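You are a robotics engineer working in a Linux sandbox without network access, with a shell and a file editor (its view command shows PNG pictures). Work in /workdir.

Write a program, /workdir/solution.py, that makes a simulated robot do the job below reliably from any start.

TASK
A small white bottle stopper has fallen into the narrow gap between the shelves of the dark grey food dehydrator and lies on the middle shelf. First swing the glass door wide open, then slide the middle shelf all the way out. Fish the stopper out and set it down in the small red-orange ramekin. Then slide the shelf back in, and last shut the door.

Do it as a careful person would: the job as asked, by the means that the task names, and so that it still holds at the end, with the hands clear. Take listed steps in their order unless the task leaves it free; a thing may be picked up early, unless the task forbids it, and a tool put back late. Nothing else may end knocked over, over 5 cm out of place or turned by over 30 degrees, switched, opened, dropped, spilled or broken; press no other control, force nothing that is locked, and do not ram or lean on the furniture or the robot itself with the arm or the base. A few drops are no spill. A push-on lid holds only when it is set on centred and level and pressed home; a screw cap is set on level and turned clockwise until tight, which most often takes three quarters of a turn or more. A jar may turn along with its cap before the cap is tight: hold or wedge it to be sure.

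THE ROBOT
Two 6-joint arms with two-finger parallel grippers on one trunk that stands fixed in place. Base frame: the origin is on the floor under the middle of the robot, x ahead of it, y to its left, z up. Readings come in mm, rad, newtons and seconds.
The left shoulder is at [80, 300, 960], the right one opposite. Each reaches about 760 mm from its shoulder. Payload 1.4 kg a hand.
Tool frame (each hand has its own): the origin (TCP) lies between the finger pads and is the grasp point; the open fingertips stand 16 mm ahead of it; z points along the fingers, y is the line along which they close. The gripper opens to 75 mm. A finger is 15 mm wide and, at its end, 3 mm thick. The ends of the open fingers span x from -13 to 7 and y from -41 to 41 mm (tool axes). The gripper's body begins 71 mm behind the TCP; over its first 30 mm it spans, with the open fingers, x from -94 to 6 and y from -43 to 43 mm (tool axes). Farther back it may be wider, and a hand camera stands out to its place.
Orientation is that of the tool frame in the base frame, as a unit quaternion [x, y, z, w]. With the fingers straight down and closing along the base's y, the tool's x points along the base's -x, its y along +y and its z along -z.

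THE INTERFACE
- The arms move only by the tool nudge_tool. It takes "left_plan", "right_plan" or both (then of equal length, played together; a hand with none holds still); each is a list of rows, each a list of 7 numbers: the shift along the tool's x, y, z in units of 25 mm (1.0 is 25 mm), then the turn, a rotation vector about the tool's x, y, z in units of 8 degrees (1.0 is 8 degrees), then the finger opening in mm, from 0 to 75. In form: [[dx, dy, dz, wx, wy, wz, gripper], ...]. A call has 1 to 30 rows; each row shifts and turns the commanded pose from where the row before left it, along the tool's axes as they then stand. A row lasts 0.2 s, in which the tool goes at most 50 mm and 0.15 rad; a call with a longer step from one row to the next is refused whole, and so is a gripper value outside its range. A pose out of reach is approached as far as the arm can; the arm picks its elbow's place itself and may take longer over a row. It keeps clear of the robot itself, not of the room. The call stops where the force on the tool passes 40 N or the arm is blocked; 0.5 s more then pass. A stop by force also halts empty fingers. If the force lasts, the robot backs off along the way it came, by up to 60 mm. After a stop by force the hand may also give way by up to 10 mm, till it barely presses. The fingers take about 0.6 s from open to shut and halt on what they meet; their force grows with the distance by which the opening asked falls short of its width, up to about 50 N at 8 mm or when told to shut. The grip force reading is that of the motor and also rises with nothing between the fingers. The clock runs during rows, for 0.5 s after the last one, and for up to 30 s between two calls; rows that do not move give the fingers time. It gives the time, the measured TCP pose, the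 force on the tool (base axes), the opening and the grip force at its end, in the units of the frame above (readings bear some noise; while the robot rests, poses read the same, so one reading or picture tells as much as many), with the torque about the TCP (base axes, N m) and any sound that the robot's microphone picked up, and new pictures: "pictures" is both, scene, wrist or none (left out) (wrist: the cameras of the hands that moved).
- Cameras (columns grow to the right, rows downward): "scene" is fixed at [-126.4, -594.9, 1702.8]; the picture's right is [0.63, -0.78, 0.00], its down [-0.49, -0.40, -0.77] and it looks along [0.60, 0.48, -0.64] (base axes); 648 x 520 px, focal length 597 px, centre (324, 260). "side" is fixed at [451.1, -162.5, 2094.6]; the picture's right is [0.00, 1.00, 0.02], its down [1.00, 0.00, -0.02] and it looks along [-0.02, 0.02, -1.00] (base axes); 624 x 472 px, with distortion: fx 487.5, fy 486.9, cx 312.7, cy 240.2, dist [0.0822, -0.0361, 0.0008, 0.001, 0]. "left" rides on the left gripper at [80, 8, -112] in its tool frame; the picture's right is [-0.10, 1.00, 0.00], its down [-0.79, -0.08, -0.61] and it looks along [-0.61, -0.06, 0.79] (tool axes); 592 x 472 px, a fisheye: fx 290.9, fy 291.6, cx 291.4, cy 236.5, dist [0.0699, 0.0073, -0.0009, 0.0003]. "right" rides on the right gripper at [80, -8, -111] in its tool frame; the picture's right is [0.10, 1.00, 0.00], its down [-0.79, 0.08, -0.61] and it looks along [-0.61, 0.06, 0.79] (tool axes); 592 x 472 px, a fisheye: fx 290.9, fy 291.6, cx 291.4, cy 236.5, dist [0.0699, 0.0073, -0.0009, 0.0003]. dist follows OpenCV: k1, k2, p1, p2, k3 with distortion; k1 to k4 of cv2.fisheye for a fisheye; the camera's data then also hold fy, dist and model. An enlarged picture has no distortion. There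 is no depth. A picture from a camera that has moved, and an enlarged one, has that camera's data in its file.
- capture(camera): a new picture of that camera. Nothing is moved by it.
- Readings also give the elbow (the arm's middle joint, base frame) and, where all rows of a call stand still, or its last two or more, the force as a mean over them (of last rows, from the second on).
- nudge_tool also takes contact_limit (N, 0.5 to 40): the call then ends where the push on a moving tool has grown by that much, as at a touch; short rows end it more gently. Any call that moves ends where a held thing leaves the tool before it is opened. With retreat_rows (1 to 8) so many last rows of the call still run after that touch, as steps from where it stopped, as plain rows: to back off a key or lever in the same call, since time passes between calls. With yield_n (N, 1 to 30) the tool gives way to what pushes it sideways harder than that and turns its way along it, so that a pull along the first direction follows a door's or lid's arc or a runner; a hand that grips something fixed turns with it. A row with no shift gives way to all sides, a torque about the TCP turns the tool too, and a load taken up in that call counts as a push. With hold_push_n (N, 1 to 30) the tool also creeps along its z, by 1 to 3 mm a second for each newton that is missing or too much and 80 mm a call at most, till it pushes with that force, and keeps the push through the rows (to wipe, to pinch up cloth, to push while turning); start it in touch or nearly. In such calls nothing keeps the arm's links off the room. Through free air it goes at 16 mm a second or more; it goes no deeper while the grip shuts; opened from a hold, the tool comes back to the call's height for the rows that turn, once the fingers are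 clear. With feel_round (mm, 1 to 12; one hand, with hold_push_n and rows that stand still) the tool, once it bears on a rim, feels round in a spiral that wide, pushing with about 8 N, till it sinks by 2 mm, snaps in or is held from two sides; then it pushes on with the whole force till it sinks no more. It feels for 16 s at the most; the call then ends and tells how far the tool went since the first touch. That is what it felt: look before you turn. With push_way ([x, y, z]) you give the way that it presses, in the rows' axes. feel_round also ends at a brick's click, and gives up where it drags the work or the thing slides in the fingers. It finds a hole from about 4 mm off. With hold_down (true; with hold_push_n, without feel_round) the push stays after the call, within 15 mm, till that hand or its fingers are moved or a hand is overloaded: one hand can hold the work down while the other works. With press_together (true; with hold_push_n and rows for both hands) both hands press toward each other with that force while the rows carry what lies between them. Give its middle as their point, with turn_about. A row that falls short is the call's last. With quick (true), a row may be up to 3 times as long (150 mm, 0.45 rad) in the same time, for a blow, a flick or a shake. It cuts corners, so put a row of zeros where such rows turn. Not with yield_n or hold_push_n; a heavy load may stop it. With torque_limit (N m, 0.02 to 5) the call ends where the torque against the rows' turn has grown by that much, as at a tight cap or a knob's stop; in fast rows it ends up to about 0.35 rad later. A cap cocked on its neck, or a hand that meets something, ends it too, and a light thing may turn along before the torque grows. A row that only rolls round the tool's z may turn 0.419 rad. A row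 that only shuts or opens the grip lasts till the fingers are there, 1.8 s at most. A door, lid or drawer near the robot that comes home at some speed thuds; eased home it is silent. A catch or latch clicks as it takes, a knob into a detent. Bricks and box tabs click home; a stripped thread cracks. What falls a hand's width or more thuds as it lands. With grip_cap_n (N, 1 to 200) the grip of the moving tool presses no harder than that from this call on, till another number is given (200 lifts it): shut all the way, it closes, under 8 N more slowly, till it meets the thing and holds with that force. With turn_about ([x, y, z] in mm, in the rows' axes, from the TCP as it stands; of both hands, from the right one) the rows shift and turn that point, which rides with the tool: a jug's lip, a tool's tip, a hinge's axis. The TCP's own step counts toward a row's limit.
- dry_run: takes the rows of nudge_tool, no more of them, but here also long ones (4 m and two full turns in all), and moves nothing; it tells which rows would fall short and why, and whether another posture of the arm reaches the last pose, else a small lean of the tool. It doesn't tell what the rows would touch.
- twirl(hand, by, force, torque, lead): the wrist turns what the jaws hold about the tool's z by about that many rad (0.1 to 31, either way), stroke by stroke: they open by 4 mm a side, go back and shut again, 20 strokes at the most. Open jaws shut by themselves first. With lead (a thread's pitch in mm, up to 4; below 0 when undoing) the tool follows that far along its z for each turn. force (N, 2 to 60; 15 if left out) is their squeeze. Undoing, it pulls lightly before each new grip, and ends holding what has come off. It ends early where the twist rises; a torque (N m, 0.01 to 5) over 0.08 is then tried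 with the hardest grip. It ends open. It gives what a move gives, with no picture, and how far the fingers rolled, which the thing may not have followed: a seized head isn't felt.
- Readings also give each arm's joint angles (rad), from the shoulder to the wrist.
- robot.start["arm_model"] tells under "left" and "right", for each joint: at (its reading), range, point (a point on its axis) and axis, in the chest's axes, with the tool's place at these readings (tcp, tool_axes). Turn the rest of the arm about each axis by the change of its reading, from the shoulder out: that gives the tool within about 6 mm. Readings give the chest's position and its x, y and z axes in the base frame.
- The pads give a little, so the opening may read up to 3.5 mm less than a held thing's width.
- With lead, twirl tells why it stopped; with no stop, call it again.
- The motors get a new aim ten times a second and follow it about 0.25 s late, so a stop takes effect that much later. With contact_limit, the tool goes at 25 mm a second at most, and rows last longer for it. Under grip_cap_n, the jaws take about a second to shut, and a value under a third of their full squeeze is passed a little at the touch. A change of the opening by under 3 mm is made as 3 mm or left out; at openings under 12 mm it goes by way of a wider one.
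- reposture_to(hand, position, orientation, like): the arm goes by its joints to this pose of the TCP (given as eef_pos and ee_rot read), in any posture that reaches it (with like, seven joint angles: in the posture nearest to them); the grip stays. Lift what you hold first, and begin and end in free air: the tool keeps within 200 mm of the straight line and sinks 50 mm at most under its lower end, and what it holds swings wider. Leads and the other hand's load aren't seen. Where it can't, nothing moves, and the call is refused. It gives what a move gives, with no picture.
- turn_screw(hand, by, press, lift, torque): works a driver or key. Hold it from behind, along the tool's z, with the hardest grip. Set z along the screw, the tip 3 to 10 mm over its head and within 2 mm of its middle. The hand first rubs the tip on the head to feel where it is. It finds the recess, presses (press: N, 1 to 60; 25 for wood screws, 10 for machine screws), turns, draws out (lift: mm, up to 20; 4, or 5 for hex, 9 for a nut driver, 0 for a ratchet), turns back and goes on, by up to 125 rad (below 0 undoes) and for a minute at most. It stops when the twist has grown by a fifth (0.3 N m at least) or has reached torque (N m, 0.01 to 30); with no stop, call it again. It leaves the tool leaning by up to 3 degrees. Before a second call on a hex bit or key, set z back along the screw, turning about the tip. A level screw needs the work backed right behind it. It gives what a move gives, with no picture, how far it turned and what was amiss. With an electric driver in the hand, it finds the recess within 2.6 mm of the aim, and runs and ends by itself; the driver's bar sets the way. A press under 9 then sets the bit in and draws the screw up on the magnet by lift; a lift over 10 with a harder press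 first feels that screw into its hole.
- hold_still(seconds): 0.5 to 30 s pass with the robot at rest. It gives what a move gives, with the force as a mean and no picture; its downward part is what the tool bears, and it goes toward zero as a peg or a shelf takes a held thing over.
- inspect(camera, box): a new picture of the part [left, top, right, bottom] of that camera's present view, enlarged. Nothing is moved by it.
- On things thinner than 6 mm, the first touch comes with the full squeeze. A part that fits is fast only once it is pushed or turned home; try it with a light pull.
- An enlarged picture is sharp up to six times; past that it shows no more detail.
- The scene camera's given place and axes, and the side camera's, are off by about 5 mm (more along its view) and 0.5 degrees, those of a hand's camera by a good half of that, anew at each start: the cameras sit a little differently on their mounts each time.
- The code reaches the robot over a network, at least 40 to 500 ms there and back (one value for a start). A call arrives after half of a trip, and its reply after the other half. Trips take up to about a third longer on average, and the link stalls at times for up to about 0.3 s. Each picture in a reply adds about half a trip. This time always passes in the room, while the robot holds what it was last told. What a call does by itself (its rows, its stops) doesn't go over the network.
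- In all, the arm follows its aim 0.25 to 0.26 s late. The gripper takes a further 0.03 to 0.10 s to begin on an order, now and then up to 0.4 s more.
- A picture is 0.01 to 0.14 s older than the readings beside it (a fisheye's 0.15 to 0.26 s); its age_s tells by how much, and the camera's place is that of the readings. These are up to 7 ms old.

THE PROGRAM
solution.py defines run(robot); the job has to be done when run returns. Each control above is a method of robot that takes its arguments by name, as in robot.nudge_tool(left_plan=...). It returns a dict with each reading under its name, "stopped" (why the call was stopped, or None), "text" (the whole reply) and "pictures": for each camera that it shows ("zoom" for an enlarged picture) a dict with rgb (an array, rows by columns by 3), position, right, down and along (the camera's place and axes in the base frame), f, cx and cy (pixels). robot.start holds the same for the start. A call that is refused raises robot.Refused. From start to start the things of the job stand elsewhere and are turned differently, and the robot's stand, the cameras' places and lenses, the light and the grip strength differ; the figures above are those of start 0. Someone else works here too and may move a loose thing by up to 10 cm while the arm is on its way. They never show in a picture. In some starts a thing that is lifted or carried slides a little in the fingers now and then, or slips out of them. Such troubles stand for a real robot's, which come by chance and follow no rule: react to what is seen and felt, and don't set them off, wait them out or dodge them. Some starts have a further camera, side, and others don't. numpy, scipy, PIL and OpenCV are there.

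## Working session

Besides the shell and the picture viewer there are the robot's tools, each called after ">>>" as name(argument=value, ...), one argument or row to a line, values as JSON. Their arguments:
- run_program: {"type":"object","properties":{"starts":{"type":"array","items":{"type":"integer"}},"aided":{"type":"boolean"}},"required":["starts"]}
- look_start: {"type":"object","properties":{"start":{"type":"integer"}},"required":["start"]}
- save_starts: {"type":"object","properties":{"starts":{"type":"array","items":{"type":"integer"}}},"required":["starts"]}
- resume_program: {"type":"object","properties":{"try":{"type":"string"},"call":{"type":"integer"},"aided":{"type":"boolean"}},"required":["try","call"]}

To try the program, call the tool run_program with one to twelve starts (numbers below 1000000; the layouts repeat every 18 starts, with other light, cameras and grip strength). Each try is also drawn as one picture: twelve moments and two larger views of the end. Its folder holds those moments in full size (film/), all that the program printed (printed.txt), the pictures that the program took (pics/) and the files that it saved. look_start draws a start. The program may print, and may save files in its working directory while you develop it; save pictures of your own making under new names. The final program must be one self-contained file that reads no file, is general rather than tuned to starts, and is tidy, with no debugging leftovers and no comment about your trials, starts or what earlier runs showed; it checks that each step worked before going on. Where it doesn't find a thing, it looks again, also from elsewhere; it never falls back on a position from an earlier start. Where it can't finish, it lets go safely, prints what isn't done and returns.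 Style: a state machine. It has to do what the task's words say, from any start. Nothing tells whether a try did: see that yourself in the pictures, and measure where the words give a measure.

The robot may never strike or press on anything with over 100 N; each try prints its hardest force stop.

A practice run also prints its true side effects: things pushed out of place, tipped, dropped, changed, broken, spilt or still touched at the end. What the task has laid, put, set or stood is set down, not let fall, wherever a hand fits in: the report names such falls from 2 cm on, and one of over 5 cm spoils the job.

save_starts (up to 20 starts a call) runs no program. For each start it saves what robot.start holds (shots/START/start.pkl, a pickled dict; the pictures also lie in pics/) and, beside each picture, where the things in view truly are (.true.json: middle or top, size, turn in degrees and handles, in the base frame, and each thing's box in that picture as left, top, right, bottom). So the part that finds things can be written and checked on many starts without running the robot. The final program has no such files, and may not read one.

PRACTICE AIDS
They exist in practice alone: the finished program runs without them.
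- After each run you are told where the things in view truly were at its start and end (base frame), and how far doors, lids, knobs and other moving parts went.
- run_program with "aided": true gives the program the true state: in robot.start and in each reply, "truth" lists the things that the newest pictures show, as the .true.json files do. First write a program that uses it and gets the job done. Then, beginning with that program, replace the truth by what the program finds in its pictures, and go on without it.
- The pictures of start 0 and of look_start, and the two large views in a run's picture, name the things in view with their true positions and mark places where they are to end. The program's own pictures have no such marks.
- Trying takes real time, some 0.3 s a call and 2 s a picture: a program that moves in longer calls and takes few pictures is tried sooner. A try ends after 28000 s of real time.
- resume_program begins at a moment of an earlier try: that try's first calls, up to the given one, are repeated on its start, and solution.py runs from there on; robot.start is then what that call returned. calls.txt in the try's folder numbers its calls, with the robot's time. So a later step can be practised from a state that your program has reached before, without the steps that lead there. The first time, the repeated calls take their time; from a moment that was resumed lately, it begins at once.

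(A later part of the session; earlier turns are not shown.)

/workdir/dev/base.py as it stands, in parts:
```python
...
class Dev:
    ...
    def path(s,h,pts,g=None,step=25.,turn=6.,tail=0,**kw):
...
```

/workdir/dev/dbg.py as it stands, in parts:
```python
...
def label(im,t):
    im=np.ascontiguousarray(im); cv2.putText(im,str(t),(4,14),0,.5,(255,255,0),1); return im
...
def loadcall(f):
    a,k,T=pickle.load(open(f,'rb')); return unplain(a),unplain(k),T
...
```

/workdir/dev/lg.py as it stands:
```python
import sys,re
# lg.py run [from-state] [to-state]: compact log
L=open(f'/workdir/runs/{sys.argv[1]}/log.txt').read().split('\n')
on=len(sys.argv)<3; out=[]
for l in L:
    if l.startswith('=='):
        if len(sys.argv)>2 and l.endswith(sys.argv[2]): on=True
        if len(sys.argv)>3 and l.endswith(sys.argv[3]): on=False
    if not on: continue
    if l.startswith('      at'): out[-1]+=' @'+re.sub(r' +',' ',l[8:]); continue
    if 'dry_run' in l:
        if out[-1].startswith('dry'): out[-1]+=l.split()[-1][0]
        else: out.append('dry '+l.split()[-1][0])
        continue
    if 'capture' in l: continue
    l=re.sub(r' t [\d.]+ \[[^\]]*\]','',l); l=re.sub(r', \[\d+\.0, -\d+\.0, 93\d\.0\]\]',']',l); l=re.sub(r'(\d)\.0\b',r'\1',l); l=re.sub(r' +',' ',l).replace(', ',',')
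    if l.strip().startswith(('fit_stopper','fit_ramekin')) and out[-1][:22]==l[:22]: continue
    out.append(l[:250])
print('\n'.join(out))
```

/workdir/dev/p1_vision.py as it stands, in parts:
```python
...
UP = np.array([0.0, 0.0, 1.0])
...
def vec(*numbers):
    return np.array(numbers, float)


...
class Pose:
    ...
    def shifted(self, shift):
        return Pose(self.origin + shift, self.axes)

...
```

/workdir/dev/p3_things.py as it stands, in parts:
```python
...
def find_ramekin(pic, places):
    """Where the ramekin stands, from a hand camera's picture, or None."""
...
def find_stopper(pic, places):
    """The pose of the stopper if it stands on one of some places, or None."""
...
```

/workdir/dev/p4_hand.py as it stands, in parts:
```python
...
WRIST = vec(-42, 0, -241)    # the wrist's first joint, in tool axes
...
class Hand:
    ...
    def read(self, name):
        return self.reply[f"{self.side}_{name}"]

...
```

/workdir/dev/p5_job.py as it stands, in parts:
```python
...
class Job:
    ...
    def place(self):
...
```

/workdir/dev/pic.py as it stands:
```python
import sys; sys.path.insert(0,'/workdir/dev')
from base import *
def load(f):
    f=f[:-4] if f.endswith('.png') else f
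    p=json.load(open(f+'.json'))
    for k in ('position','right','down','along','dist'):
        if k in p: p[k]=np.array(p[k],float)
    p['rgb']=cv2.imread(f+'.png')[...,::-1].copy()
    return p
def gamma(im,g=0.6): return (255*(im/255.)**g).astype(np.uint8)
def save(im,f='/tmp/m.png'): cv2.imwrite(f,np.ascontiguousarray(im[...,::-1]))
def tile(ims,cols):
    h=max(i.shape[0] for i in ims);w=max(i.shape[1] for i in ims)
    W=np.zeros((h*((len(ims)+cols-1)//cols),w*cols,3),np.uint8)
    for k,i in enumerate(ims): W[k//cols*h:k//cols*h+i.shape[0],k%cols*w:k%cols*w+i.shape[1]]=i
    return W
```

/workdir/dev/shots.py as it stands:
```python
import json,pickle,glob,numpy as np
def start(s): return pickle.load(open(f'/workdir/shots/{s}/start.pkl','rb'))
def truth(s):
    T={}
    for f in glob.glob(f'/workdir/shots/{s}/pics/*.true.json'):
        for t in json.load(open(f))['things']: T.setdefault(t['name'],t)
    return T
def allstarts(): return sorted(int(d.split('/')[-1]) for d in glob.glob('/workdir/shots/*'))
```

>>> run_program(
  starts=[3,10,11,12,13,14,15,17],
  aided=true,
)

```text
start 3: the program ran to its end; ended at 261 s after 163 calls; force stops 3, the hardest at 40 N; side effects: none; picture: runs/019_start3/film.png
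truly, at the start (base frame, mm): dehydrator door middle [636.0, -74.0, 1034.0], turned to 0.0 degrees (shut 0.0, open 110.0); middle drying tray middle [761.0, -70.0, 1024.0], slid to 0.0 (shut 0.0, open 180.0); bottle stopper middle [697.0, -70.0, 1038.0], turned 90.0 degrees; ramekin middle [767.0, -318.0, 935.0], turned 177.0 degrees; apple ring middle [556.0, -304.0, 928.0], turned -90.0 degrees; apple ring middle [556.0, -376.0, 928.0], turned -90.0 degrees; blue fruit board middle [592.0, -340.0, 919.0], turned -90.0 degrees; apple ring middle [628.0, -304.0, 928.0], turned -90.0 degrees; apple ring middle [628.0, -376.0, 928.0], turned -90.0 degrees; bowl cabinet drawer middle [658.0, -271.0, 769.0], slid to 0.0 (shut 0.0, open 400.0); linen chest top drawer middle [657.0, 246.0, 768.0], slid to 0.0 (shut 0.0, open 400.0); popcorn bowl middle [692.0, 260.0, 960.0], turned -90.0 degrees; smoothie glass middle [530.0, 580.0, 979.0], turned 90.0 degrees; linen chest second drawer middle [657.0, 246.0, 603.0], slid to -0.0 (shut 0.0, open 400.0); frother start key middle [730.0, 540.0, 938.0], slid to -0.0 (shut 0.0, open 3.0); popper power key middle [816.0, 260.0, 974.0], slid to -0.0 (shut 0.0, open 3.0)
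truly, at the end (base frame, mm): dehydrator door middle [636.0, -74.0, 1034.0], turned to -0.0 degrees (shut 0.0, open 110.0); middle drying tray middle [761.0, -70.0, 1024.0], slid to 0.0 (shut 0.0, open 180.0); bottle stopper middle [771.0, -316.0, 933.0], turned 126.0 degrees; ramekin middle [767.0, -318.0, 935.0], turned 177.0 degrees; apple ring middle [556.0, -304.0, 928.0], turned -90.0 degrees; apple ring middle [556.0, -376.0, 928.0], turned -90.0 degrees; blue fruit board middle [592.0, -340.0, 919.0], turned -90.0 degrees; apple ring middle [628.0, -304.0, 928.0], turned -90.0 degrees; apple ring middle [628.0, -376.0, 928.0], turned -90.0 degrees; dehydrator power key middle [639.0, -20.0, 1171.0], slid to -0.0 (shut 0.0, open 3.0); top drying tray middle [761.0, -70.0, 1084.0], slid to 0.0 (shut 0.0, open 180.0); bottom drying tray middle [761.0, -70.0, 964.0], slid to 0.0 (shut 0.0, open 180.0); bowl cabinet drawer middle [658.0, -271.0, 769.0], slid to 0.0 (shut 0.0, open 400.0); smoothie glass middle [530.0, 580.0, 979.0], turned 90.0 degrees; food dehydrator middle [792.0, -70.0, 1056.0], turned -90.0 degrees
truly, parts that move: dehydrator door turns from 0 (shut) to 110 (open) degrees: 0 at the start, 0 to 110 on the way, -0 at the end; middle drying tray slides from 0 (shut) to 180 (open) mm: 0 at the start, 0 to 180 on the way, 0 at the end; bowl cabinet drawer slides from 0 (shut) to 400 (open) mm: 0 at the start, 0 to 0 on the way, 0 at the end; linen chest top drawer slides from 0 (shut) to 400 (open) mm: 0 at the start, 0 to 0 on the way, 0 at the end; linen chest second drawer slides from 0 (shut) to 400 (open) mm: -0 at the start, -0 to -0 on the way, -0 at the end; frother start key slides from 0 (shut) to 3 (open) mm: -0 at the start, -0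 to -0 on the way, -0 at the end; popper power key slides from 0 (shut) to 3 (open) mm: -0 at the start, -0 to -0 on the way, -0 at the end; dehydrator power key slides from 0 (shut) to 3 (open) mm: -0 at the start, -0 to -0 on the way, -0 at the end
Setback in trying to set the stopper down in the ramekin: stopped in row 27 (right hand): the force on the tool passed its limit at 40 N (the readings are from after the stop); the commanded pose is now the measured one
The job is done.

start 10: the program ran to its end; ended at 181 s after 133 calls; force stops 0; side effects: none; picture: runs/019_start10/film.png
truly, at the start (base frame, mm): dehydrator door middle [586.0, -24.0, 1034.0], turned to 0.0 degrees (shut 0.0, open 110.0); middle drying tray middle [711.0, -20.0, 1024.0], slid to 0.0 (shut 0.0, open 180.0); bottle stopper middle [647.0, -20.0, 1038.0], turned 90.0 degrees; ramekin middle [791.0, -356.0, 935.0], turned 76.0 degrees; apple ring middle [506.0, -326.0, 928.0], turned -90.0 degrees; apple ring middle [506.0, -254.0, 928.0], turned -90.0 degrees; blue fruit board middle [542.0, -290.0, 919.0], turned -90.0 degrees; apple ring middle [578.0, -326.0, 928.0], turned -90.0 degrees; apple ring middle [578.0, -254.0, 928.0], turned -90.0 degrees; linen chest top drawer middle [607.0, 296.0, 768.0], slid to 0.0 (shut 0.0, open 400.0); bowl cabinet drawer middle [608.0, -221.0, 769.0], slid to 0.0 (shut 0.0, open 400.0); popcorn bowl middle [642.0, 310.0, 960.0], turned -90.0 degrees; smoothie glass middle [480.0, 630.0, 979.0], turned 90.0 degrees; linen chest second drawer middle [607.0, 296.0, 603.0], slid to -0.0 (shut 0.0, open 400.0)
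truly, at the end (base frame, mm): dehydrator door middle [586.0, -24.0, 1034.0], turned to -0.0 degrees (shut 0.0, open 110.0); middle drying tray middle [711.0, -20.0, 1024.0], slid to 0.0 (shut 0.0, open 180.0); bottle stopper middle [787.0, -358.0, 933.0], turned 132.0 degrees; ramekin middle [791.0, -356.0, 935.0], turned 76.0 degrees; apple ring middle [506.0, -254.0, 928.0], turned -90.0 degrees; apple ring middle [506.0, -326.0, 928.0], turned -90.0 degrees; blue fruit board middle [542.0, -290.0, 919.0], turned -90.0 degrees; apple ring middle [578.0, -254.0, 928.0], turned -90.0 degrees; apple ring middle [578.0, -326.0, 928.0], turned -90.0 degrees; dehydrator power key middle [589.0, 30.0, 1171.0], slid to -0.0 (shut 0.0, open 3.0); top drying tray middle [711.0, -20.0, 1084.0], slid to 0.0 (shut 0.0, open 180.0); smoothie glass middle [480.0, 630.0, 979.0], turned 90.0 degrees; bottom drying tray middle [711.0, -20.0, 964.0], slid to 0.0 (shut 0.0, open 180.0); bowl cabinet drawer middle [608.0, -221.0, 769.0], slid to 0.0 (shut 0.0, open 400.0); food dehydrator middle [742.0, -20.0, 1056.0], turned -90.0 degrees; popcorn bowl middle [642.0, 310.0, 960.0], turned -90.0 degrees
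truly, parts that move: dehydrator door turns from 0 (shut) to 110 (open) degrees: 0 at the start, 0 to 110 on the way, -0 at the end; middle drying tray slides from 0 (shut) to 180 (open) mm: 0 at the start, 0 to 180 on the way, 0 at the end; linen chest top drawer slides from 0 (shut) to 400 (open) mm: 0 at the start, 0 to 0 on the way, 0 at the end; bowl cabinet drawer slides from 0 (shut) to 400 (open) mm: 0 at the start, 0 to 0 on the way, 0 at the end; linen chest second drawer slides from 0 (shut) to 400 (open) mm: -0 at the start, -0 to -0 on the way, -0 at the end; dehydrator power key slides from 0 (shut) to 3 (open) mm: -0 at the start, -0 to -0 on the way, -0 at the end; top drying tray slides from 0 (shut) to 180 (open) mm: 0 at the start, 0 to 0 on the way, 0 at the end; bottom drying tray slides from 0 (shut) to 180 (open) mm: 0 at the start, 0 to 0 on the way, 0 at the end
The job is done.

start 11: the program ran to its end; ended at 219 s after 131 calls; force stops 0; side effects: none; picture: runs/019_start11/film.png
truly, at the start (base frame, mm): dehydrator door middle [586.0, -24.0, 1034.0], turned to 0.0 degrees (shut 0.0, open 110.0); middle drying tray middle [711.0, -20.0, 1024.0], slid to 0.0 (shut 0.0, open 180.0); bottle stopper middle [647.0, -20.0, 1038.0], turned 90.0 degrees; ramekin middle [785.0, -412.0, 935.0], turned 154.0 degrees; apple ring middle [506.0, -326.0, 928.0], turned -90.0 degrees; apple ring middle [506.0, -254.0, 928.0], turned -90.0 degrees; blue fruit board middle [542.0, -290.0, 919.0], turned -90.0 degrees; apple ring middle [578.0, -326.0, 928.0], turned -90.0 degrees; apple ring middle [578.0, -254.0, 928.0], turned -90.0 degrees; linen chest top drawer middle [607.0, 296.0, 768.0], slid to 0.0 (shut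 0.0, open 400.0); bowl cabinet drawer middle [608.0, -221.0, 769.0], slid to 0.0 (shut 0.0, open 400.0); popcorn bowl middle [642.0, 310.0, 960.0], turned -90.0 degrees; smoothie glass middle [480.0, 630.0, 979.0], turned 90.0 degrees; linen chest second drawer middle [607.0, 296.0, 603.0], slid to -0.0 (shut 0.0, open 400.0)
truly, at the end (base frame, mm): dehydrator door middle [586.0, -24.0, 1034.0], turned to -0.0 degrees (shut 0.0, open 110.0); middle drying tray middle [711.0, -20.0, 1024.0], slid to 0.0 (shut 0.0, open 180.0); bottle stopper middle [777.0, -415.0, 933.0], turned 42.0 degrees; ramekin middle [784.0, -412.0, 935.0], turned 152.0 degrees; apple ring middle [506.0, -254.0, 928.0], turned -90.0 degrees; apple ring middle [506.0, -326.0, 928.0], turned -90.0 degrees; blue fruit board middle [542.0, -290.0, 919.0], turned -90.0 degrees; apple ring middle [578.0, -254.0, 928.0], turned -90.0 degrees; apple ring middle [578.0, -326.0, 928.0], turned -90.0 degrees; dehydrator power key middle [589.0, 30.0, 1171.0], slid to -0.0 (shut 0.0, open 3.0); top drying tray middle [711.0, -20.0, 1084.0], slid to 0.0 (shut 0.0, open 180.0); bottom drying tray middle [711.0, -20.0, 964.0], slid to 0.0 (shut 0.0, open 180.0); bowl cabinet drawer middle [608.0, -221.0, 769.0], slid to 0.0 (shut 0.0, open 400.0); smoothie glass middle [480.0, 630.0, 979.0], turned 90.0 degrees; food dehydrator middle [742.0, -20.0, 1056.0], turned -90.0 degrees; popcorn bowl middle [642.0, 310.0, 960.0], turned -90.0 degrees
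truly, parts that move: dehydrator door turns from 0 (shut) to 110 (open) degrees: 0 at the start, 0 to 109.6 on the way, -0 at the end; middle drying tray slides from 0 (shut) to 180 (open) mm: 0 at the start, 0 to 180 on the way, 0 at the end; linen chest top drawer slides from 0 (shut) to 400 (open) mm: 0 at the start, 0 to 0 on the way, 0 at the end; bowl cabinet drawer slides from 0 (shut) to 400 (open) mm: 0 at the start, 0 to 0 on the way, 0 at the end; linen chest second drawer slides from 0 (shut) to 400 (open) mm: -0 at the start, -0 to -0 on the way, -0 at the end; dehydrator power key slides from 0 (shut) to 3 (open) mm: -0 at the start, -0 to -0 on the way, -0 at the end; top drying tray slides from 0 (shut) to 180 (open) mm: 0 at the start, 0 to 0 on the way, 0 at the end; bottom drying tray slides from 0 (shut) to 180 (open) mm: 0 at the start, 0 to 0 on the way, 0 at the end
The job is done.

start 12: the program ran to its end; ended at 207 s after 142 calls; force stops 0; side effects: none; picture: runs/019_start12/film.png
truly, at the start (base frame, mm): dehydrator door middle [586.0, -24.0, 1034.0], turned to 0.0 degrees (shut 0.0, open 110.0); middle drying tray middle [711.0, -20.0, 1024.0], slid to 0.0 (shut 0.0, open 180.0); bottle stopper middle [647.0, -20.0, 1038.0], turned 90.0 degrees; ramekin middle [788.0, -390.0, 935.0], turned 147.0 degrees; apple ring middle [506.0, -326.0, 928.0], turned -90.0 degrees; apple ring middle [506.0, -254.0, 928.0], turned -90.0 degrees; blue fruit board middle [542.0, -290.0, 919.0], turned -90.0 degrees; apple ring middle [578.0, -326.0, 928.0], turned -90.0 degrees; apple ring middle [578.0, -254.0, 928.0], turned -90.0 degrees; linen chest top drawer middle [607.0, 296.0, 768.0], slid to 0.0 (shut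 0.0, open 400.0); bowl cabinet drawer middle [608.0, -221.0, 769.0], slid to 0.0 (shut 0.0, open 400.0); popcorn bowl middle [642.0, 310.0, 960.0], turned -90.0 degrees; smoothie glass middle [480.0, 630.0, 979.0], turned 90.0 degrees; linen chest second drawer middle [607.0, 296.0, 603.0], slid to -0.0 (shut 0.0, open 400.0); strawberry middle [-19.0, -594.0, 934.0], turned 46.0 degrees
truly, at the end (base frame, mm): dehydrator door middle [586.0, -24.0, 1034.0], turned to -0.0 degrees (shut 0.0, open 110.0); middle drying tray middle [711.0, -20.0, 1024.0], slid to 0.0 (shut 0.0, open 180.0); bottle stopper middle [784.0, -387.0, 933.0], turned 71.0 degrees; ramekin middle [788.0, -390.0, 935.0], turned 147.0 degrees; apple ring middle [506.0, -254.0, 928.0], turned -90.0 degrees; apple ring middle [506.0, -326.0, 928.0], turned -90.0 degrees; blue fruit board middle [542.0, -290.0, 919.0], turned -90.0 degrees; apple ring middle [578.0, -254.0, 928.0], turned -90.0 degrees; apple ring middle [578.0, -326.0, 928.0], turned -90.0 degrees; dehydrator power key middle [589.0, 30.0, 1171.0], slid to -0.0 (shut 0.0, open 3.0); top drying tray middle [711.0, -20.0, 1084.0], slid to 0.0 (shut 0.0, open 180.0); bottom drying tray middle [711.0, -20.0, 964.0], slid to 0.0 (shut 0.0, open 180.0); smoothie glass middle [480.0, 630.0, 979.0], turned 90.0 degrees; bowl cabinet drawer middle [608.0, -221.0, 769.0], slid to 0.0 (shut 0.0, open 400.0); food dehydrator middle [742.0, -20.0, 1056.0], turned -90.0 degrees; popcorn bowl middle [642.0, 310.0, 960.0], turned -90.0 degrees
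truly, parts that move: dehydrator door turns from 0 (shut) to 110 (open) degrees: 0 at the start, 0 to 110 on the way, -0 at the end; middle drying tray slides from 0 (shut) to 180 (open) mm: 0 at the start, 0 to 180 on the way, 0 at the end; linen chest top drawer slides from 0 (shut) to 400 (open) mm: 0 at the start, 0 to 0 on the way, 0 at the end; bowl cabinet drawer slides from 0 (shut) to 400 (open) mm: 0 at the start, 0 to 0 on the way, 0 at the end; linen chest second drawer slides from 0 (shut) to 400 (open) mm: -0 at the start, -0 to -0 on the way, -0 at the end; dehydrator power key slides from 0 (shut) to 3 (open) mm: -0 at the start, -0 to -0 on the way, -0 at the end; stand mixer beater turns from 0 (shut) to 180 (open) degrees: 0 at the start, 0 to 0 on the way, 0 at the end; top drying tray slides from 0 (shut) to 180 (open) mm: 0 at the start, 0 to 0 on the way, 0 at the end
The job is done.

start 13: the program ran to its end; ended at 227 s after 162 calls; force stops 0; side effects: none; picture: runs/019_start13/film.png
truly, at the start (base frame, mm): dehydrator door middle [636.0, -24.0, 1034.0], turned to 0.0 degrees (shut 0.0, open 110.0); middle drying tray middle [761.0, -20.0, 1024.0], slid to 0.0 (shut 0.0, open 180.0); bottle stopper middle [697.0, -20.0, 1038.0], turned 90.0 degrees; ramekin middle [815.0, -399.0, 935.0], turned 162.0 degrees; apple ring middle [556.0, -326.0, 928.0], turned -90.0 degrees; apple ring middle [556.0, -254.0, 928.0], turned -90.0 degrees; blue fruit board middle [592.0, -290.0, 919.0], turned -90.0 degrees; apple ring middle [628.0, -326.0, 928.0], turned -90.0 degrees; apple ring middle [628.0, -254.0, 928.0], turned -90.0 degrees; linen chest top drawer middle [657.0, 296.0, 768.0], slid to 0.0 (shut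 0.0, open 400.0); bowl cabinet drawer middle [658.0, -221.0, 769.0], slid to 0.0 (shut 0.0, open 400.0); popcorn bowl middle [692.0, 310.0, 960.0], turned -90.0 degrees; smoothie glass middle [530.0, 630.0, 979.0], turned 90.0 degrees; linen chest second drawer middle [657.0, 296.0, 603.0], slid to -0.0 (shut 0.0, open 400.0); kernel measuring cup middle [792.0, 170.0, 942.0], turned -90.0 degrees; popper power key middle [816.0, 310.0, 974.0], slid to -0.0 (shut 0.0, open 3.0)
truly, at the end (base frame, mm): dehydrator door middle [636.0, -24.0, 1034.0], turned to 0.0 degrees (shut 0.0, open 110.0); middle drying tray middle [761.0, -20.0, 1024.0], slid to 0.1 (shut 0.0, open 180.0); bottle stopper middle [817.0, -405.0, 933.0], turned 63.0 degrees; ramekin middle [815.0, -399.0, 935.0], turned 162.0 degrees; apple ring middle [556.0, -254.0, 928.0], turned -90.0 degrees; apple ring middle [556.0, -326.0, 928.0], turned -90.0 degrees; blue fruit board middle [592.0, -290.0, 919.0], turned -90.0 degrees; apple ring middle [628.0, -254.0, 928.0], turned -90.0 degrees; apple ring middle [628.0, -326.0, 928.0], turned -90.0 degrees; dehydrator power key middle [639.0, 30.0, 1171.0], slid to -0.0 (shut 0.0, open 3.0); top drying tray middle [761.0, -20.0, 1084.0], slid to 0.0 (shut 0.0, open 180.0); bottom drying tray middle [761.0, -20.0, 964.0], slid to 0.0 (shut 0.0, open 180.0); bowl cabinet drawer middle [658.0, -221.0, 769.0], slid to 0.0 (shut 0.0, open 400.0); food dehydrator middle [792.0, -20.0, 1056.0], turned -90.0 degrees; smoothie glass middle [530.0, 630.0, 979.0], turned 90.0 degrees
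truly, parts that move: dehydrator door turns from 0 (shut) to 110 (open) degrees: 0 at the start, 0 to 110 on the way, 0 at the end; middle drying tray slides from 0 (shut) to 180 (open) mm: 0 at the start, 0 to 180 on the way, 0.1 at the end; linen chest top drawer slides from 0 (shut) to 400 (open) mm: 0 at the start, 0 to 0 on the way, 0 at the end; bowl cabinet drawer slides from 0 (shut) to 400 (open) mm: 0 at the start, 0 to 0 on the way, 0 at the end; linen chest second drawer slides from 0 (shut) to 400 (open) mm: -0 at the start, -0 to -0 on the way, -0 at the end; popper power key slides from 0 (shut) to 3 (open) mm: -0 at the start, -0 to -0 on the way, -0 at the end; dehydrator power key slides from 0 (shut) to 3 (open) mm: -0 at the start, -0 to -0 on the way, -0 at the end; stand mixer beater turns from 0 (shut) to 180 (open) degrees: 0 at the start, 0 to 0 on the way, 0 at the end
Setback in trying to set the stopper down in the ramekin: the ramekin isn't to be seen
The job is done.

start 14: the program ran to its end; ended at 205 s after 131 calls; force stops 0; side effects: none; picture: runs/019_start14/film.png
truly, at the start (base frame, mm): dehydrator door middle [586.0, -24.0, 1034.0], turned to 0.0 degrees (shut 0.0, open 110.0); middle drying tray middle [711.0, -20.0, 1024.0], slid to 0.0 (shut 0.0, open 180.0); bottle stopper middle [647.0, -20.0, 1038.0], turned 90.0 degrees; ramekin middle [725.0, -314.0, 935.0], turned -41.0 degrees; apple ring middle [506.0, -326.0, 928.0], turned -90.0 degrees; apple ring middle [506.0, -254.0, 928.0], turned -90.0 degrees; blue fruit board middle [542.0, -290.0, 919.0], turned -90.0 degrees; apple ring middle [578.0, -326.0, 928.0], turned -90.0 degrees; apple ring middle [578.0, -254.0, 928.0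], turned -90.0 degrees; linen chest top drawer middle [607.0, 296.0, 768.0], slid to 0.0 (shut 0.0, open 400.0); bowl cabinet drawer middle [608.0, -221.0, 769.0], slid to 0.0 (shut 0.0, open 400.0); popcorn bowl middle [642.0, 310.0, 960.0], turned -90.0 degrees; smoothie glass middle [480.0, 630.0, 979.0], turned 90.0 degrees; linen chest second drawer middle [607.0, 296.0, 603.0], slid to -0.0 (shut 0.0, open 400.0)
truly, at the end (base frame, mm): dehydrator door middle [586.0, -24.0, 1034.0], turned to -0.0 degrees (shut 0.0, open 110.0); middle drying tray middle [711.0, -20.0, 1024.0], slid to 0.0 (shut 0.0, open 180.0); bottle stopper middle [724.0, -315.0, 933.0], turned 46.0 degrees; ramekin middle [724.0, -315.0, 935.0], turned -42.0 degrees; apple ring middle [506.0, -254.0, 928.0], turned -90.0 degrees; apple ring middle [506.0, -326.0, 928.0], turned -90.0 degrees; blue fruit board middle [542.0, -290.0, 919.0], turned -90.0 degrees; apple ring middle [578.0, -254.0, 928.0], turned -90.0 degrees; apple ring middle [578.0, -326.0, 928.0], turned -90.0 degrees; dehydrator power key middle [589.0, 30.0, 1171.0], slid to -0.0 (shut 0.0, open 3.0); top drying tray middle [711.0, -20.0, 1084.0], slid to 0.0 (shut 0.0, open 180.0); bottom drying tray middle [711.0, -20.0, 964.0], slid to 0.0 (shut 0.0, open 180.0); smoothie glass middle [480.0, 630.0, 979.0], turned 90.0 degrees; bowl cabinet drawer middle [608.0, -221.0, 769.0], slid to 0.0 (shut 0.0, open 400.0); food dehydrator middle [742.0, -20.0, 1056.0], turned -90.0 degrees; popcorn bowl middle [642.0, 310.0, 960.0], turned -90.0 degrees
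truly, parts that move: dehydrator door turns from 0 (shut) to 110 (open) degrees: 0 at the start, 0 to 110 on the way, -0 at the end; middle drying tray slides from 0 (shut) to 180 (open) mm: 0 at the start, 0 to 180 on the way, 0 at the end; linen chest top drawer slides from 0 (shut) to 400 (open) mm: 0 at the start, 0 to 0 on the way, 0 at the end; bowl cabinet drawer slides from 0 (shut) to 400 (open) mm: 0 at the start, 0 to 0 on the way, 0 at the end; linen chest second drawer slides from 0 (shut) to 400 (open) mm: -0 at the start, -0 to -0 on the way, -0 at the end; dehydrator power key slides from 0 (shut) to 3 (open) mm: -0 at the start, -0 to -0 on the way, -0 at the end; top drying tray slides from 0 (shut) to 180 (open) mm: 0 at the start, 0 to 0 on the way, 0 at the end; bottom drying tray slides from 0 (shut) to 180 (open) mm: 0 at the start, 0 to 0 on the way, 0 at the end
The job is done.

start 15: the program ran to its end; ended at 192 s after 144 calls; force stops 0; side effects: none; picture: runs/019_start15/film.png
truly, at the start (base frame, mm): dehydrator door middle [586.0, -24.0, 1034.0], turned to 0.0 degrees (shut 0.0, open 110.0); middle drying tray middle [711.0, -20.0, 1024.0], slid to 0.0 (shut 0.0, open 180.0); bottle stopper middle [647.0, -20.0, 1038.0], turned 90.0 degrees; ramekin middle [739.0, -407.0, 935.0], turned -105.0 degrees; apple ring middle [506.0, -326.0, 928.0], turned -90.0 degrees; apple ring middle [506.0, -254.0, 928.0], turned -90.0 degrees; blue fruit board middle [542.0, -290.0, 919.0], turned -90.0 degrees; apple ring middle [578.0, -326.0, 928.0], turned -90.0 degrees; apple ring middle [578.0, -254.0, 928.0], turned -90.0 degrees; linen chest top drawer middle [607.0, 296.0, 768.0], slid to 0.0 (shut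 0.0, open 400.0); bowl cabinet drawer middle [608.0, -221.0, 769.0], slid to 0.0 (shut 0.0, open 400.0); popcorn bowl middle [642.0, 310.0, 960.0], turned -90.0 degrees; smoothie glass middle [480.0, 630.0, 979.0], turned 90.0 degrees; linen chest second drawer middle [607.0, 296.0, 603.0], slid to -0.0 (shut 0.0, open 400.0); berry bowl middle [-30.0, -600.0, 932.0], turned -180.0 degrees
truly, at the end (base frame, mm): dehydrator door middle [586.0, -24.0, 1034.0], turned to -0.0 degrees (shut 0.0, open 110.0); middle drying tray middle [711.0, -20.0, 1024.0], slid to 0.0 (shut 0.0, open 180.0); bottle stopper middle [736.0, -405.0, 933.0], turned 21.0 degrees; ramekin middle [739.0, -407.0, 935.0], turned -105.0 degrees; apple ring middle [506.0, -254.0, 928.0], turned -90.0 degrees; apple ring middle [506.0, -326.0, 928.0], turned -90.0 degrees; blue fruit board middle [542.0, -290.0, 919.0], turned -90.0 degrees; apple ring middle [578.0, -254.0, 928.0], turned -90.0 degrees; apple ring middle [578.0, -326.0, 928.0], turned -90.0 degrees; dehydrator power key middle [589.0, 30.0, 1171.0], slid to -0.0 (shut 0.0, open 3.0); top drying tray middle [711.0, -20.0, 1084.0], slid to 0.0 (shut 0.0, open 180.0); bottom drying tray middle [711.0, -20.0, 964.0], slid to 0.0 (shut 0.0, open 180.0); smoothie glass middle [480.0, 630.0, 979.0], turned 90.0 degrees; bowl cabinet drawer middle [608.0, -221.0, 769.0], slid to 0.0 (shut 0.0, open 400.0); food dehydrator middle [742.0, -20.0, 1056.0], turned -90.0 degrees; popcorn bowl middle [642.0, 310.0, 960.0], turned -90.0 degrees
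truly, parts that move: dehydrator door turns from 0 (shut) to 110 (open) degrees: 0 at the start, 0 to 110 on the way, -0 at the end; middle drying tray slides from 0 (shut) to 180 (open) mm: 0 at the start, 0 to 180 on the way, 0 at the end; linen chest top drawer slides from 0 (shut) to 400 (open) mm: 0 at the start, 0 to 0 on the way, 0 at the end; bowl cabinet drawer slides from 0 (shut) to 400 (open) mm: 0 at the start, 0 to 0 on the way, 0 at the end; linen chest second drawer slides from 0 (shut) to 400 (open) mm: -0 at the start, -0 to -0 on the way, -0 at the end; dehydrator power key slides from 0 (shut) to 3 (open) mm: -0 at the start, -0 to -0 on the way, -0 at the end; top drying tray slides from 0 (shut) to 180 (open) mm: 0 at the start, 0 to 0 on the way, 0 at the end; bottom drying tray slides from 0 (shut) to 180 (open) mm: 0 at the start, 0 to 0 on the way, 0 at the end
The job is done.

start 17: the program ran to its end; ended at 206 s after 140 calls; force stops 0; side effects: none; picture: runs/019_start17/film.png
truly, at the start (base frame, mm): dehydrator door middle [536.0, -174.0, 1034.0], turned to 0.0 degrees (shut 0.0, open 110.0); middle drying tray middle [661.0, -170.0, 1024.0], slid to 0.0 (shut 0.0, open 180.0); bottle stopper middle [597.0, -170.0, 1038.0], turned 90.0 degrees; ramekin middle [743.0, -518.0, 935.0], turned -117.0 degrees; apple ring middle [456.0, -404.0, 928.0], turned -90.0 degrees; apple ring middle [456.0, -476.0, 928.0], turned -90.0 degrees; blue fruit board middle [492.0, -440.0, 919.0], turned -90.0 degrees; apple ring middle [528.0, -404.0, 928.0], turned -90.0 degrees; apple ring middle [528.0, -476.0, 928.0], turned -90.0 degrees; smoothie glass middle [430.0, 480.0, 979.0], turned 90.0 degrees;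 bowl cabinet drawer middle [558.0, -371.0, 769.0], slid to 0.0 (shut 0.0, open 400.0); linen chest top drawer middle [557.0, 146.0, 768.0], slid to 0.0 (shut 0.0, open 400.0); popcorn bowl middle [592.0, 160.0, 960.0], turned -90.0 degrees; frother start key middle [630.0, 440.0, 938.0], slid to -0.0 (shut 0.0, open 3.0); linen chest second drawer middle [557.0, 146.0, 603.0], slid to -0.0 (shut 0.0, open 400.0); bottom drying tray middle [661.0, -170.0, 964.0], slid to 0.0 (shut 0.0, open 180.0)
truly, at the end (base frame, mm): dehydrator door middle [536.0, -174.0, 1034.0], turned to -0.0 degrees (shut 0.0, open 110.0); middle drying tray middle [661.0, -170.0, 1024.0], slid to 0.0 (shut 0.0, open 180.0); bottle stopper middle [746.0, -520.0, 933.0], turned 41.0 degrees; ramekin middle [743.0, -518.0, 935.0], turned -117.0 degrees; apple ring middle [456.0, -404.0, 928.0], turned -90.0 degrees; apple ring middle [456.0, -476.0, 928.0], turned -90.0 degrees; blue fruit board middle [492.0, -440.0, 919.0], turned -90.0 degrees; apple ring middle [528.0, -404.0, 928.0], turned -90.0 degrees; apple ring middle [528.0, -476.0, 928.0], turned -90.0 degrees; smoothie glass middle [430.0, 480.0, 979.0], turned 90.0 degrees; dehydrator power key middle [539.0, -120.0, 1171.0], slid to -0.0 (shut 0.0, open 3.0); top drying tray middle [661.0, -170.0, 1084.0], slid to 0.0 (shut 0.0, open 180.0); bottom drying tray middle [661.0, -170.0, 964.0], slid to 0.0 (shut 0.0, open 180.0); bowl cabinet drawer middle [558.0, -371.0, 769.0], slid to 0.0 (shut 0.0, open 400.0); food dehydrator middle [692.0, -170.0, 1056.0], turned -90.0 degrees; frother start key middle [630.0, 440.0, 938.0], slid to -0.0 (shut 0.0, open 3.0)
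truly, parts that move: dehydrator door turns from 0 (shut) to 110 (open) degrees: 0 at the start, 0 to 108.5 on the way, -0 at the end; middle drying tray slides from 0 (shut) to 180 (open) mm: 0 at the start, 0 to 180 on the way, 0 at the end; bowl cabinet drawer slides from 0 (shut) to 400 (open) mm: 0 at the start, 0 to 0 on the way, 0 at the end; linen chest top drawer slides from 0 (shut) to 400 (open) mm: 0 at the start, 0 to 0 on the way, 0 at the end; frother start key slides from 0 (shut) to 3 (open) mm: -0 at the start, -0 to -0 on the way, -0 at the end; linen chest second drawer slides from 0 (shut) to 400 (open) mm: -0 at the start, -0 to -0 on the way, -0 at the end; bottom drying tray slides from 0 (shut) to 180 (open) mm: 0 at the start, 0 to 0 on the way, 0 at the end; dehydrator power key slides from 0 (shut) to 3 (open) mm: -0 at the start, -0 to -0 on the way, -0 at the end
The job is done.
```

```bash
cd /workdir && grep RELEASE runs/019_*/log.txt | sed 's/ \+/ /g'; python3 dev/lg.py 019_start3 PLACE PUSH_SHELF | grep -v fit_ramekin | cut -c1-250; grep -n "passed its limit" runs/019_start3/log.txt | cut -c1-150
```

```text
runs/019_start10/log.txt:RELEASE true [-4. -2. 16.] pitch 24.0
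runs/019_start11/log.txt:RELEASE true [-9. -2. 9.] pitch 26.0
runs/019_start12/log.txt:RELEASE true [-6. 5. 22.] pitch 18.0
runs/019_start13/log.txt:RELEASE true [-10. 3. 25.] pitch 15.0
runs/019_start14/log.txt:RELEASE true [-1. 0. -1.] pitch 34.0
runs/019_start15/log.txt:RELEASE true [ 0. 4. 14.] pitch 26.0
runs/019_start17/log.txt:RELEASE true [-3. -2. 12.] pitch 28.0
runs/019_start3/log.txt:RELEASE true [-6. 0. 24.] pitch 29.0
== State.PLACE
67 r 8 F [2.8,1.2,0.8] g 14.6 19 [110,180,[531,-287,1066],5]  @ [ 533. -289.5 1084. ] lag [1.4 1.2 2.5] 
dry o
69 r 2 F [-4.5,-0.2,-2.7] g 14.6 19.1 [110,180,[541,-319,1054],4]  @ [ 544.5 -319.9 1071. ] lag [5. 0.5 0.5] 
 find_ramekin [ 820.2 -322.1 913.8] 0.7s
 find_clutter 241 0.0s
dry o
73 r 9 F [-11.9,0.9,-4.5] g 14.6 19.4 [110,180,[720,-327,1023],14]  @ [ 718.6 -322.9 1043. ] lag [ 1.6 3.8 -4.2] 
 find_ramekin [ 793.8 -313.9 919.2] 0.9s
dry sssso
81 r 27 F [15,-0.2,0.9] g 14.6 19.3 [110,180,[748,-319,949],17] ['stopped in row 27 (right hand): the force on the tool passed its limit at 40 N (the readings are from after the stop); the commanded pose is now the measured one'] @ [ 759.4 -314. 973.
82 r 1 F [15,-0.8,0.4] g 14.6 19.2 [110,180,[750,-319,947],17]  @ [ 760.4 -313.6 971. ] lag [-1. -0.4 2.1] 
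83 r 18 F [11.3,0.2,2.7] g 14.6 18.8 [110,180,[719,-317,980],17]  @ [ 717.5 -310.4 999.8] lag [-0.1 -1.5 -3.4] 
== State.PLACE
dry so
86 r 6 F [-0.4,-0.1,0.3] g 14.6 18.7 [110,180,[696,-316,1071],18]  @ [ 693.7 -310.6 1090. ] lag [ 3.8 0.5 -18.5] 
dry o
88 r 10 F [5.7,0.5,3.5] g 14.6 18.9 [110,180,[563,-306,1070],6]  @ [ 564.6 -306.7 1088.4] lag [-0.7 -2.6 -9.2] 
 find_ramekin [ 811.9 -320.1 919.2] 0.7s
 find_clutter 308 0.0s
dry o
92 r 7 F [1.4,-0.2,1.7] g 14.6 19.2 [110,180,[711,-313,1046],17]  @ [ 708.2 -313.5 1065.2] lag [ 3.7 -3.8 -20.9] 
 find_ramekin [ 791.4 -317. 920.2] 0.8s
dry sssso
100 r 22 F [-14.1,0.1,-4.1] g 14.8 20.3 [110,180,[757,-320,1008],22]  @ [ 763.3 -313.9 1030.1] lag [ 1.7 1.4 -21.8] 
103 r 10 F [14.9,0,2.2] g 14.8 19.6 [110,180,[761,-318,959],19] ['stopped in row 6 (right hand): the force on the tool passed its limit at 40 N (the readings are from after the stop); the commanded pose is now the measured one'] @ [ 767.2 -312.8 968.
RELEASE true [-6. 0. 24.] pitch 29
104 r 1 F [-0.1,0.8,0.5] g 26.7 0 [110,180,[771,-316,933],0]  @ [ 768. -313. 980.4] lag [ -0.8 0.2 -11.6] 
105 r 13 F [13.5,0.1,3.7] g 26.7 0.1 [110,180,[771,-316,933],0] ['stopped in row 12 (right hand): the force on the tool passed its limit at 40 N (the readings are from after the stop); the commanded pose is now the measured one'] @ [ 748.5 -313.6 994
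dry ssssssso
114 r 15 F [-5.6,-0.1,-5.8] g 26.7 0 [110,180,[771,-316,933],0]  @ [ 559.4 -308.6 1094.8] lag [-0.9 0.5 -2.3] 
 find_ramekin [ 814.5 -329.1 914.2] 0.7s
 holds_stopper True 0.0s
155:81 r 27 t 128.1 [744.4, -314.5, 989.4] F [15.0, -0.2, 0.9] g 14.6 19.3 [110.0, 180.0, [748.0, -319.0, 949.0], 17, [767.0, -318.0, 935.0]] ['stoppe
198:103 r 10 t 159.3 [752.2, -313.3, 985.1] F [14.9, 0.0, 2.2] g 14.8 19.6 [110.0, 180.0, [761.0, -318.0, 959.0], 19, [767.0, -318.0, 935.0]] ['stoppe
203:105 r 13 t 163.9 [733.5, -314.1, 1010.6] F [13.5, 0.1, 3.7] g 26.7 0.1 [110.0, 180.0, [771.0, -316.0, 933.0], 0, [767.0, -318.0, 935.0]] ['stopped
```

```bash
cd /workdir && python3 dev/lg.py 019_start13 PLACE PUSH_SHELF | cut -c1-200; grep -c "==" runs/019_*/log.txt
```

```text
== State.PLACE
72 r 9 F [6.8,1.5,5.1] g 15 16.5 [110,180,[534,-238,1062],5]  @ [ 541.3 -244.1 1078.7] lag [-0.9 -0.3 5.8] 
dry o
74 r 5 F [-6.8,2.3,-4.5] g 15 16 [110,180,[584,-364,1053],6]  @ [ 590.7 -369.1 1070. ] lag [ 1.6 -4.2 -0.5] 
 fit_ramekin [ 829.5 -400.5 889.4] [-20.5 5.4 -20.1 -0.3 -0.8 0. ] q 0.41 [0.15,0.51,0.59]
 fit_ramekin [ 788.7 -390.4 905.6] [-22. 10.5 -20.4 0.9 0.6 -0. ] q 0.38 [0.13,0.43,0.57]
 fit_ramekin [ 749.6 -395.8 917.5] [-21.8 0.1 -25.1 -0.6 2.5 -0. ] q 0.37 [0.07,0.45,0.6]
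 find_ramekin None 0.3s
77 r 1 F [-4.1,1.2,-2.6] g 15 15.6 [110,180,[584,-364,1053],6]  @ [ 590.9 -369.5 1069.6] lag [ 1.4 -3.8 -0.1] 
78 r 5 F [1.7,-1.2,0] g 15 17.1 [110,180,[549,-359,1079],5]  @ [ 556. -362.4 1095.9] lag [-4.2 -1.9 4.4] 
== State.PLACE
dry o
84 r 2 F [-9.2,2,-5.7] g 15 16.2 [110,180,[582,-364,1049],5]  @ [ 589.4 -369.1 1065.8] lag [ 2.9 -4.2 3.7] 
 fit_ramekin [ 854.3 -411.3 907.7] [10.3 -5.4 -1.8 0.3 -0.6 0. ] q 0.63 [0.74,0.55,0.58]
 fit_ramekin [ 838.8 -407.3 917. ] [33.6 -6.5 -8.9 1.3 -1.5 -0. ] q 0.61 [0.61,0.61,0.12]
 fit_ramekin [ 767.9 -388.9 936.9] [ 1.5 6.9 -5.5 -0.1 -1.2 0. ] q 0.40 [0.21,0.58,0.43]
 find_ramekin [ 854.3 -411.3 907.7] 0.4s
 find_clutter 140 0.0s
dry so
89 r 11 F [-9.3,1,-4.4] g 15 15.8 [110,180,[732,-387,1019],16]  @ [ 734.6 -392.5 1036.1] lag [ 0.9 -1.7 -3.5] 
 fit_ramekin [ 836.9 -410.5 915.5] [-5.4 0.8 7.8 -2.8 -2.2 -0. ] q 0.62 [0.67,0.52,0.68]
 fit_ramekin [ 836.6 -410.4 915.6] [18.3 -2.4 -3.1 -2.8 -2.2 -0. ] q 0.62 [0.67,0.52,0.68]
 fit_ramekin [ 836.5 -410.4 915.6] [ 42.4 -5.8 -14.1 -2.7 -2.2 -0. ] q 0.62 [0.66,0.51,0.68]
 fit_ramekin [ 862.4 -417.4 910.6] [-45.9 -24.2 2.9 -1.4 -2.1 -0. ] q 0.57 [0.54,0.55,0.62]
 fit_ramekin [ 838.6 -410.1 916.1] [-39.1 -18.4 -2.5 -1.8 -0.9 0. ] q 0.63 [0.63,0.53,0.71]
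 fit_ramekin [ 838.2 -410. 916.2] [ -8.7 -19.8 -13.4 -1.8 -0.8 0. ] q 0.62 [0.62,0.54,0.7]
 find_ramekin [ 838.6 -410.1 916.1] 0.9s
dry ssssssssso
102 r 7 F [11.2,-1.5,3.1] g 15 16.7 [110,180,[801,-400,995],38]  @ [ 800.8 -398.8 1011.1] lag [ 1.1 -0. -7. ] 
 fit_ramekin [ 834.5 -405.5 918. ] [-4. 4.6 1.9 -2.6 -0.5 0. ] q 0.63 [0.6,0.54,0.74]
105 r 5 F [7.2,-0.8,1.9] g 15 16.3 [110,180,[805,-396,974],38]  @ [ 804.9 -395.1 989.7] lag [ 0.8 -0.1 -7.3] 
106 r 1 F [-1.3,0.1,1.3] g 15 16 [110,180,[806,-396,973],38]  @ [ 805.3 -395.2 987.7] lag [ 0.2 -0.1 -8.3] 
107 r 1 F [8.3,-0.6,2.8] g 15 16.2 [110,180,[805,-396,960],38]  @ [ 804.7 -396.2 975.9] lag [0.5 1. 0.5] 
RELEASE true [-10. 3. 25.] pitch 15
108 r 1 F [-3.5,0,-1.5] g 27 0 [110,180,[817,-405,933],0]  @ [ 805.3 -394.8 974.6] lag [-0.1 -0.4 1.8] 
109 r 6 F [9.7,-2.5,-0.2] g 27 0.1 [110,180,[817,-405,933],0]  @ [ 792.8 -393.5 1010.3] lag [-2.5 0.2 11.1] 
dry sssssssso
119 r 14 F [-5.7,1.2,-4.3] g 27 0.1 [110,180,[817,-405,933],0]  @ [ 579. -369.1 1083.1] lag [-1.9 -0.4 4.9] 
 fit_ramekin [ 847.8 -412.3 909.1] [13.3 -6.8 -8.9 -1.5 0.6 -0. ] q 0.64 [0.67,0.51,0.75]
 fit_ramekin [ 834.7 -411.5 914. ] [ 38.6 -10.9 -24.3 0.2 0.3 -0. ] q 0.61 [0.53,0.6,0.72]
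 fit_ramekin [ 755.3 -412.8 948.9] [ -2.4 -17. -9.8 -1.5 1.5 0. ] q 0.41 [0.26,0.44,0.55]
 fit_ramekin [ 875.5 -436.7 901.5] [-25.1 -1.2 -16.6 -0.5 -0.7 -0. ] q 0.38 [0.2,0.5,0.48]
 fit_ramekin [ 821.4 -424.1 923.4] [-34.1 3.5 -15. 1.5 -0.1 -0. ] q 0.40 [0.18,0.5,0.57]
 fit_ramekin [ 792.1 -411.9 931.9] [-18.4 7.9 -26.8 -0.8 2.3 0. ] q 0.49 [0.38,0.49,0.63]
 find_ramekin [ 847.8 -412.3 909.1] 0.7s
 holds_stopper True 0.0s
runs/019_start10/log.txt:10
runs/019_start11/log.txt:10
runs/019_start12/log.txt:10
runs/019_start13/log.txt:11
runs/019_start14/log.txt:10
runs/019_start15/log.txt:10
runs/019_start17/log.txt:10
runs/019_start3/log.txt:11
```

```bash
cd /workdir && ls runs/019_start3/pics | head -50 | tr '\n' ' '; cat runs/019_start3/pics/*_right.json | head -c 700; cat > /tmp/t2.py <<'EOF'
exec(open('/workdir/dev/dbg.py').read())
import re,os
for r in sorted(glob.glob('/workdir/runs/01[569]_*')):
    fs=sorted(glob.glob(r+'/*find_stopper.pkl')); a,k,T=loadcall(fs[1]); s=find_stopper(*a)
    bias=s.origin+12*UP-T['bottle stopper']['centre']
    fr=sorted(glob.glob(r+'/*find_ramekin.pkl'))[1]; a,k,T=loadcall(fr); p=a[0]; n=int(os.path.basename(fr)[:3])
    js=sorted(glob.glob(r+'/pics/*_right.json')); num=[int(os.path.basename(j)[:3]) for j in js]
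    def cam(j):
        d=json.load(open(j)); return np.array(d['position']),np.array([d['right'],d['down'],d['along']]).T
    Rb=np.array([p['right'],p['down'],p['along']]).T
    i=min(range(len(js)),key=lambda i:np.linalg.norm(cam(js[i])[0]-p['position'])+200*np.linalg.norm(cam(js[i])[1]-Rb))
    c,R=cam(js[i]); skew=Rb@R.T; tool=p['tool']; C=tool.axes.T@Rb
    def reading(j):
        c,R=cam(j); A=R@C.T; return Pose(c-A@[80,-8,-111],A)
    off=tool.origin-reading(js[i]).origin
    h=reading(js[i+1]); hb=Pose(h.origin+off,skew@h.axes); sh=vec(80,-300,960)
    sp=lambda q:np.linalg.norm(q.place(WRIST)-sh)
    print(r[-11:],'bias',bias,'off',off,'skew',Rotation.from_matrix(skew).as_rotvec(degrees=True),'motor %.0f believed %.0f true %.0f'%(sp(h),sp(hb),sp(hb.shifted(-bias))),'side' if glob.glob(r+'/pics/*side*') else '')
EOF
python3 /tmp/t2.py
```

```text
000_left.json 000_left.png 000_right.json 000_right.png 000_scene.json 000_scene.png 000_side.json 000_side.png 001_left.json 001_left.png 002_right.json 002_right.png 003_scene.json 003_scene.png 004_side.json 004_side.png 012_right.json 012_right.png 016_right.json 016_right.png 028_right.json 028_right.png 034_right.json 034_right.png 038_right.json 038_right.png 042_right.json 042_right.png 062_right.json 062_right.png 066_right.json 066_right.png 070_right.json 070_right.png 079_right.json 079_right.png 087_right.json 087_right.png 092_right.json 092_right.png 109_right.json 109_right.png 114_right.json 114_right.png 123_right.json 123_right.png 138_right.json 138_right.png 143_right.json 143_right.png {"position": [317.2, -306.2, 998.7], "right": [-0.0957, 0.9953, -0.0148], "down": [0.7747, 0.0838, 0.6267], "along": [0.6249, 0.0485, -0.7792], "f": 290.9, "cx": 291.4, "cy": 236.5, "fy": 291.6, "dist": [0.0699, 0.0073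, -0.0009, 0.0003], "model": "fisheye", "age_s": 0.179}{"position": [317.2, -306.0, 998.7], "right": [-0.0962, 0.9952, -0.0151], "down": [0.7747, 0.0844, 0.6266], "along": [0.6249, 0.0486, -0.7792], "f": 290.9, "cx": 291.4, "cy": 236.5, "fy": 291.6, "dist": [0.0699, 0.0073, -0.0009, 0.0003], "model": "fisheye", "age_s": 0.186}{"position": [358.3, -174.8, 1012.4], "right": [-0.045, 0.9957, -0.081], "down": [-0.2198, 0.0692, 0.9731], "along": [0.9746, 0.0616, 0.2157], "f": 290.9,/015_start0 bias [-6.2 -2.6  4.2] off [-1.8 -3.1 -5.4] skew [-3.4  1.1  1.5] motor 509 believed 507 true 511 side
015_start16 bias [-4.2 -3.4  6.7] off [-7.7 -1.3 13.4] skew [ 1.3 -0.5 -1.8] motor 514 believed 510 true 512 side
/016_start1 bias [-4.4 -5.4 -2.9] off [-6.4 -3.4 -3.2] skew [ 0.2  1.1 -0.6] motor 507 believed 504 true 508 side
/016_start2 bias [-1.6 -2.   2.8] off [-6.9 -0.2  4.7] skew [ 3.9  2.5 -1. ] motor 515 believed 519 true 520 side
/016_start3 bias [7.8 6.5 0.2] off [ 17.2  -0.2 -14.9] skew [-6.2  1.2  5.1] motor 509 believed 521 true 514 side
/016_start5 bias [-4.6 -9.6  5.2] off [-5.2 -9.8  3.6] skew [-0.2  1.4 -1.5] motor 506 believed 506 true 510 side
/016_start6 bias [-0.7 -1.9  1.2] off [ 2.  -4.5 -7.9] skew [-2.2  2.1 -1.4] motor 505 believed 512 true 512 side
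/016_start7 bias [16.  -5.5  2.7] off [20.1 -8.1 -3.3] skew [-3.5  0.5  2. ] motor 507 believed 525 true 509 side
/016_start8 bias [ 2.7 -6.7 -3.3] off [  6.9 -12.4 -15.2] skew [-2.2  3.1  0.6] motor 507 believed 520 true 518 side
/016_start9 bias [ 7.1 -1.4  0.2] off [4.7 4.3 8.2] skew [ 0.2 -2.9 -0.4] motor 510 believed 509 true 502 side
019_start10 bias [-10.8  -1.3   3.9] off [-9.9 -0.8 -2. ] skew [-2.   2.  -1.6] motor 510 believed 506 true 515 side
019_start11 bias [8.6 5.3 5.3] off [4.5 3.5 4.2] skew [ 2.5  3.4 -3.1] motor 504 believed 523 true 514 side
019_start12 bias [-0.8  0.1  3.7] off [-1.   6.2  6.5] skew [-0.3 -1.9  2.6] motor 503 believed 496 true 496 side
019_start13 bias [13.9 -0.2 -1.3] off [16.6 -5.1 -7.2] skew [-2.1  1.6 -0.8] motor 502 believed 519 true 507 side
019_start14 bias [ 0.6 -0.6 -0.1] off [-2.9  2.5  3.3] skew [ 0.5 -0.1 -1.1] motor 499 believed 498 true 497 side
019_start15 bias [ 3.8 -4.5 -0.4] off [ 4.7 -1.8  1.6] skew [-3.2 -3.3  4.1] motor 503 believed 493 true 489 side
019_start17 bias [ 1.2 -4.1  3.6] off [ 3.3 -8.  -2.3] skew [-0.1  2.5  0.2] motor 505 believed 518 true 514 side
/019_start3 bias [ 6.9  6.7 -0.1] off [ 16.1  -0.1 -15.2] skew [-6.3  1.3  5.1] motor 435 believed 440 true 436 side
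```

```bash
cd /workdir && cat > /tmp/t3.py <<'EOF'
exec(open('/workdir/dev/dbg.py').read())
ims=[]
for fn in sys.argv[1:]:
    a,k,T=loadcall(fn); p=a[0]
    im=gamma(p['rgb'],.7).copy(); im[p['hidden']]=im[p['hidden']]*[1,.8,1]
    ims.append(label(im[::-1,::-1],fn[5:]))
save(tile(ims,3))
EOF
python3 /tmp/t3.py $(ls runs/019_start13/*find_ramekin.pkl | head -3) runs/019_start13/*holds*.pkl runs/019_start3/*holds*.pkl runs/019_start14/*holds*.pkl; cat dev/pic.py
```

```text
import sys; sys.path.insert(0,'/workdir/dev')
from base import *
def load(f):
    f=f[:-4] if f.endswith('.png') else f
    p=json.load(open(f+'.json'))
    for k in ('position','right','down','along','dist'):
        if k in p: p[k]=np.array(p[k],float)
    p['rgb']=cv2.imread(f+'.png')[...,::-1].copy()
    return p
def gamma(im,g=0.6): return (255*(im/255.)**g).astype(np.uint8)
def save(im,f='/tmp/m.png'): cv2.imwrite(f,np.ascontiguousarray(im[...,::-1]))
def tile(ims,cols):
    h=max(i.shape[0] for i in ims);w=max(i.shape[1] for i in ims)
    W=np.zeros((h*((len(ims)+cols-1)//cols),w*cols,3),np.uint8)
    for k,i in enumerate(ims): W[k//cols*h:k//cols*h+i.shape[0],k%cols*w:k%cols*w+i.shape[1]]=i
    return W
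```

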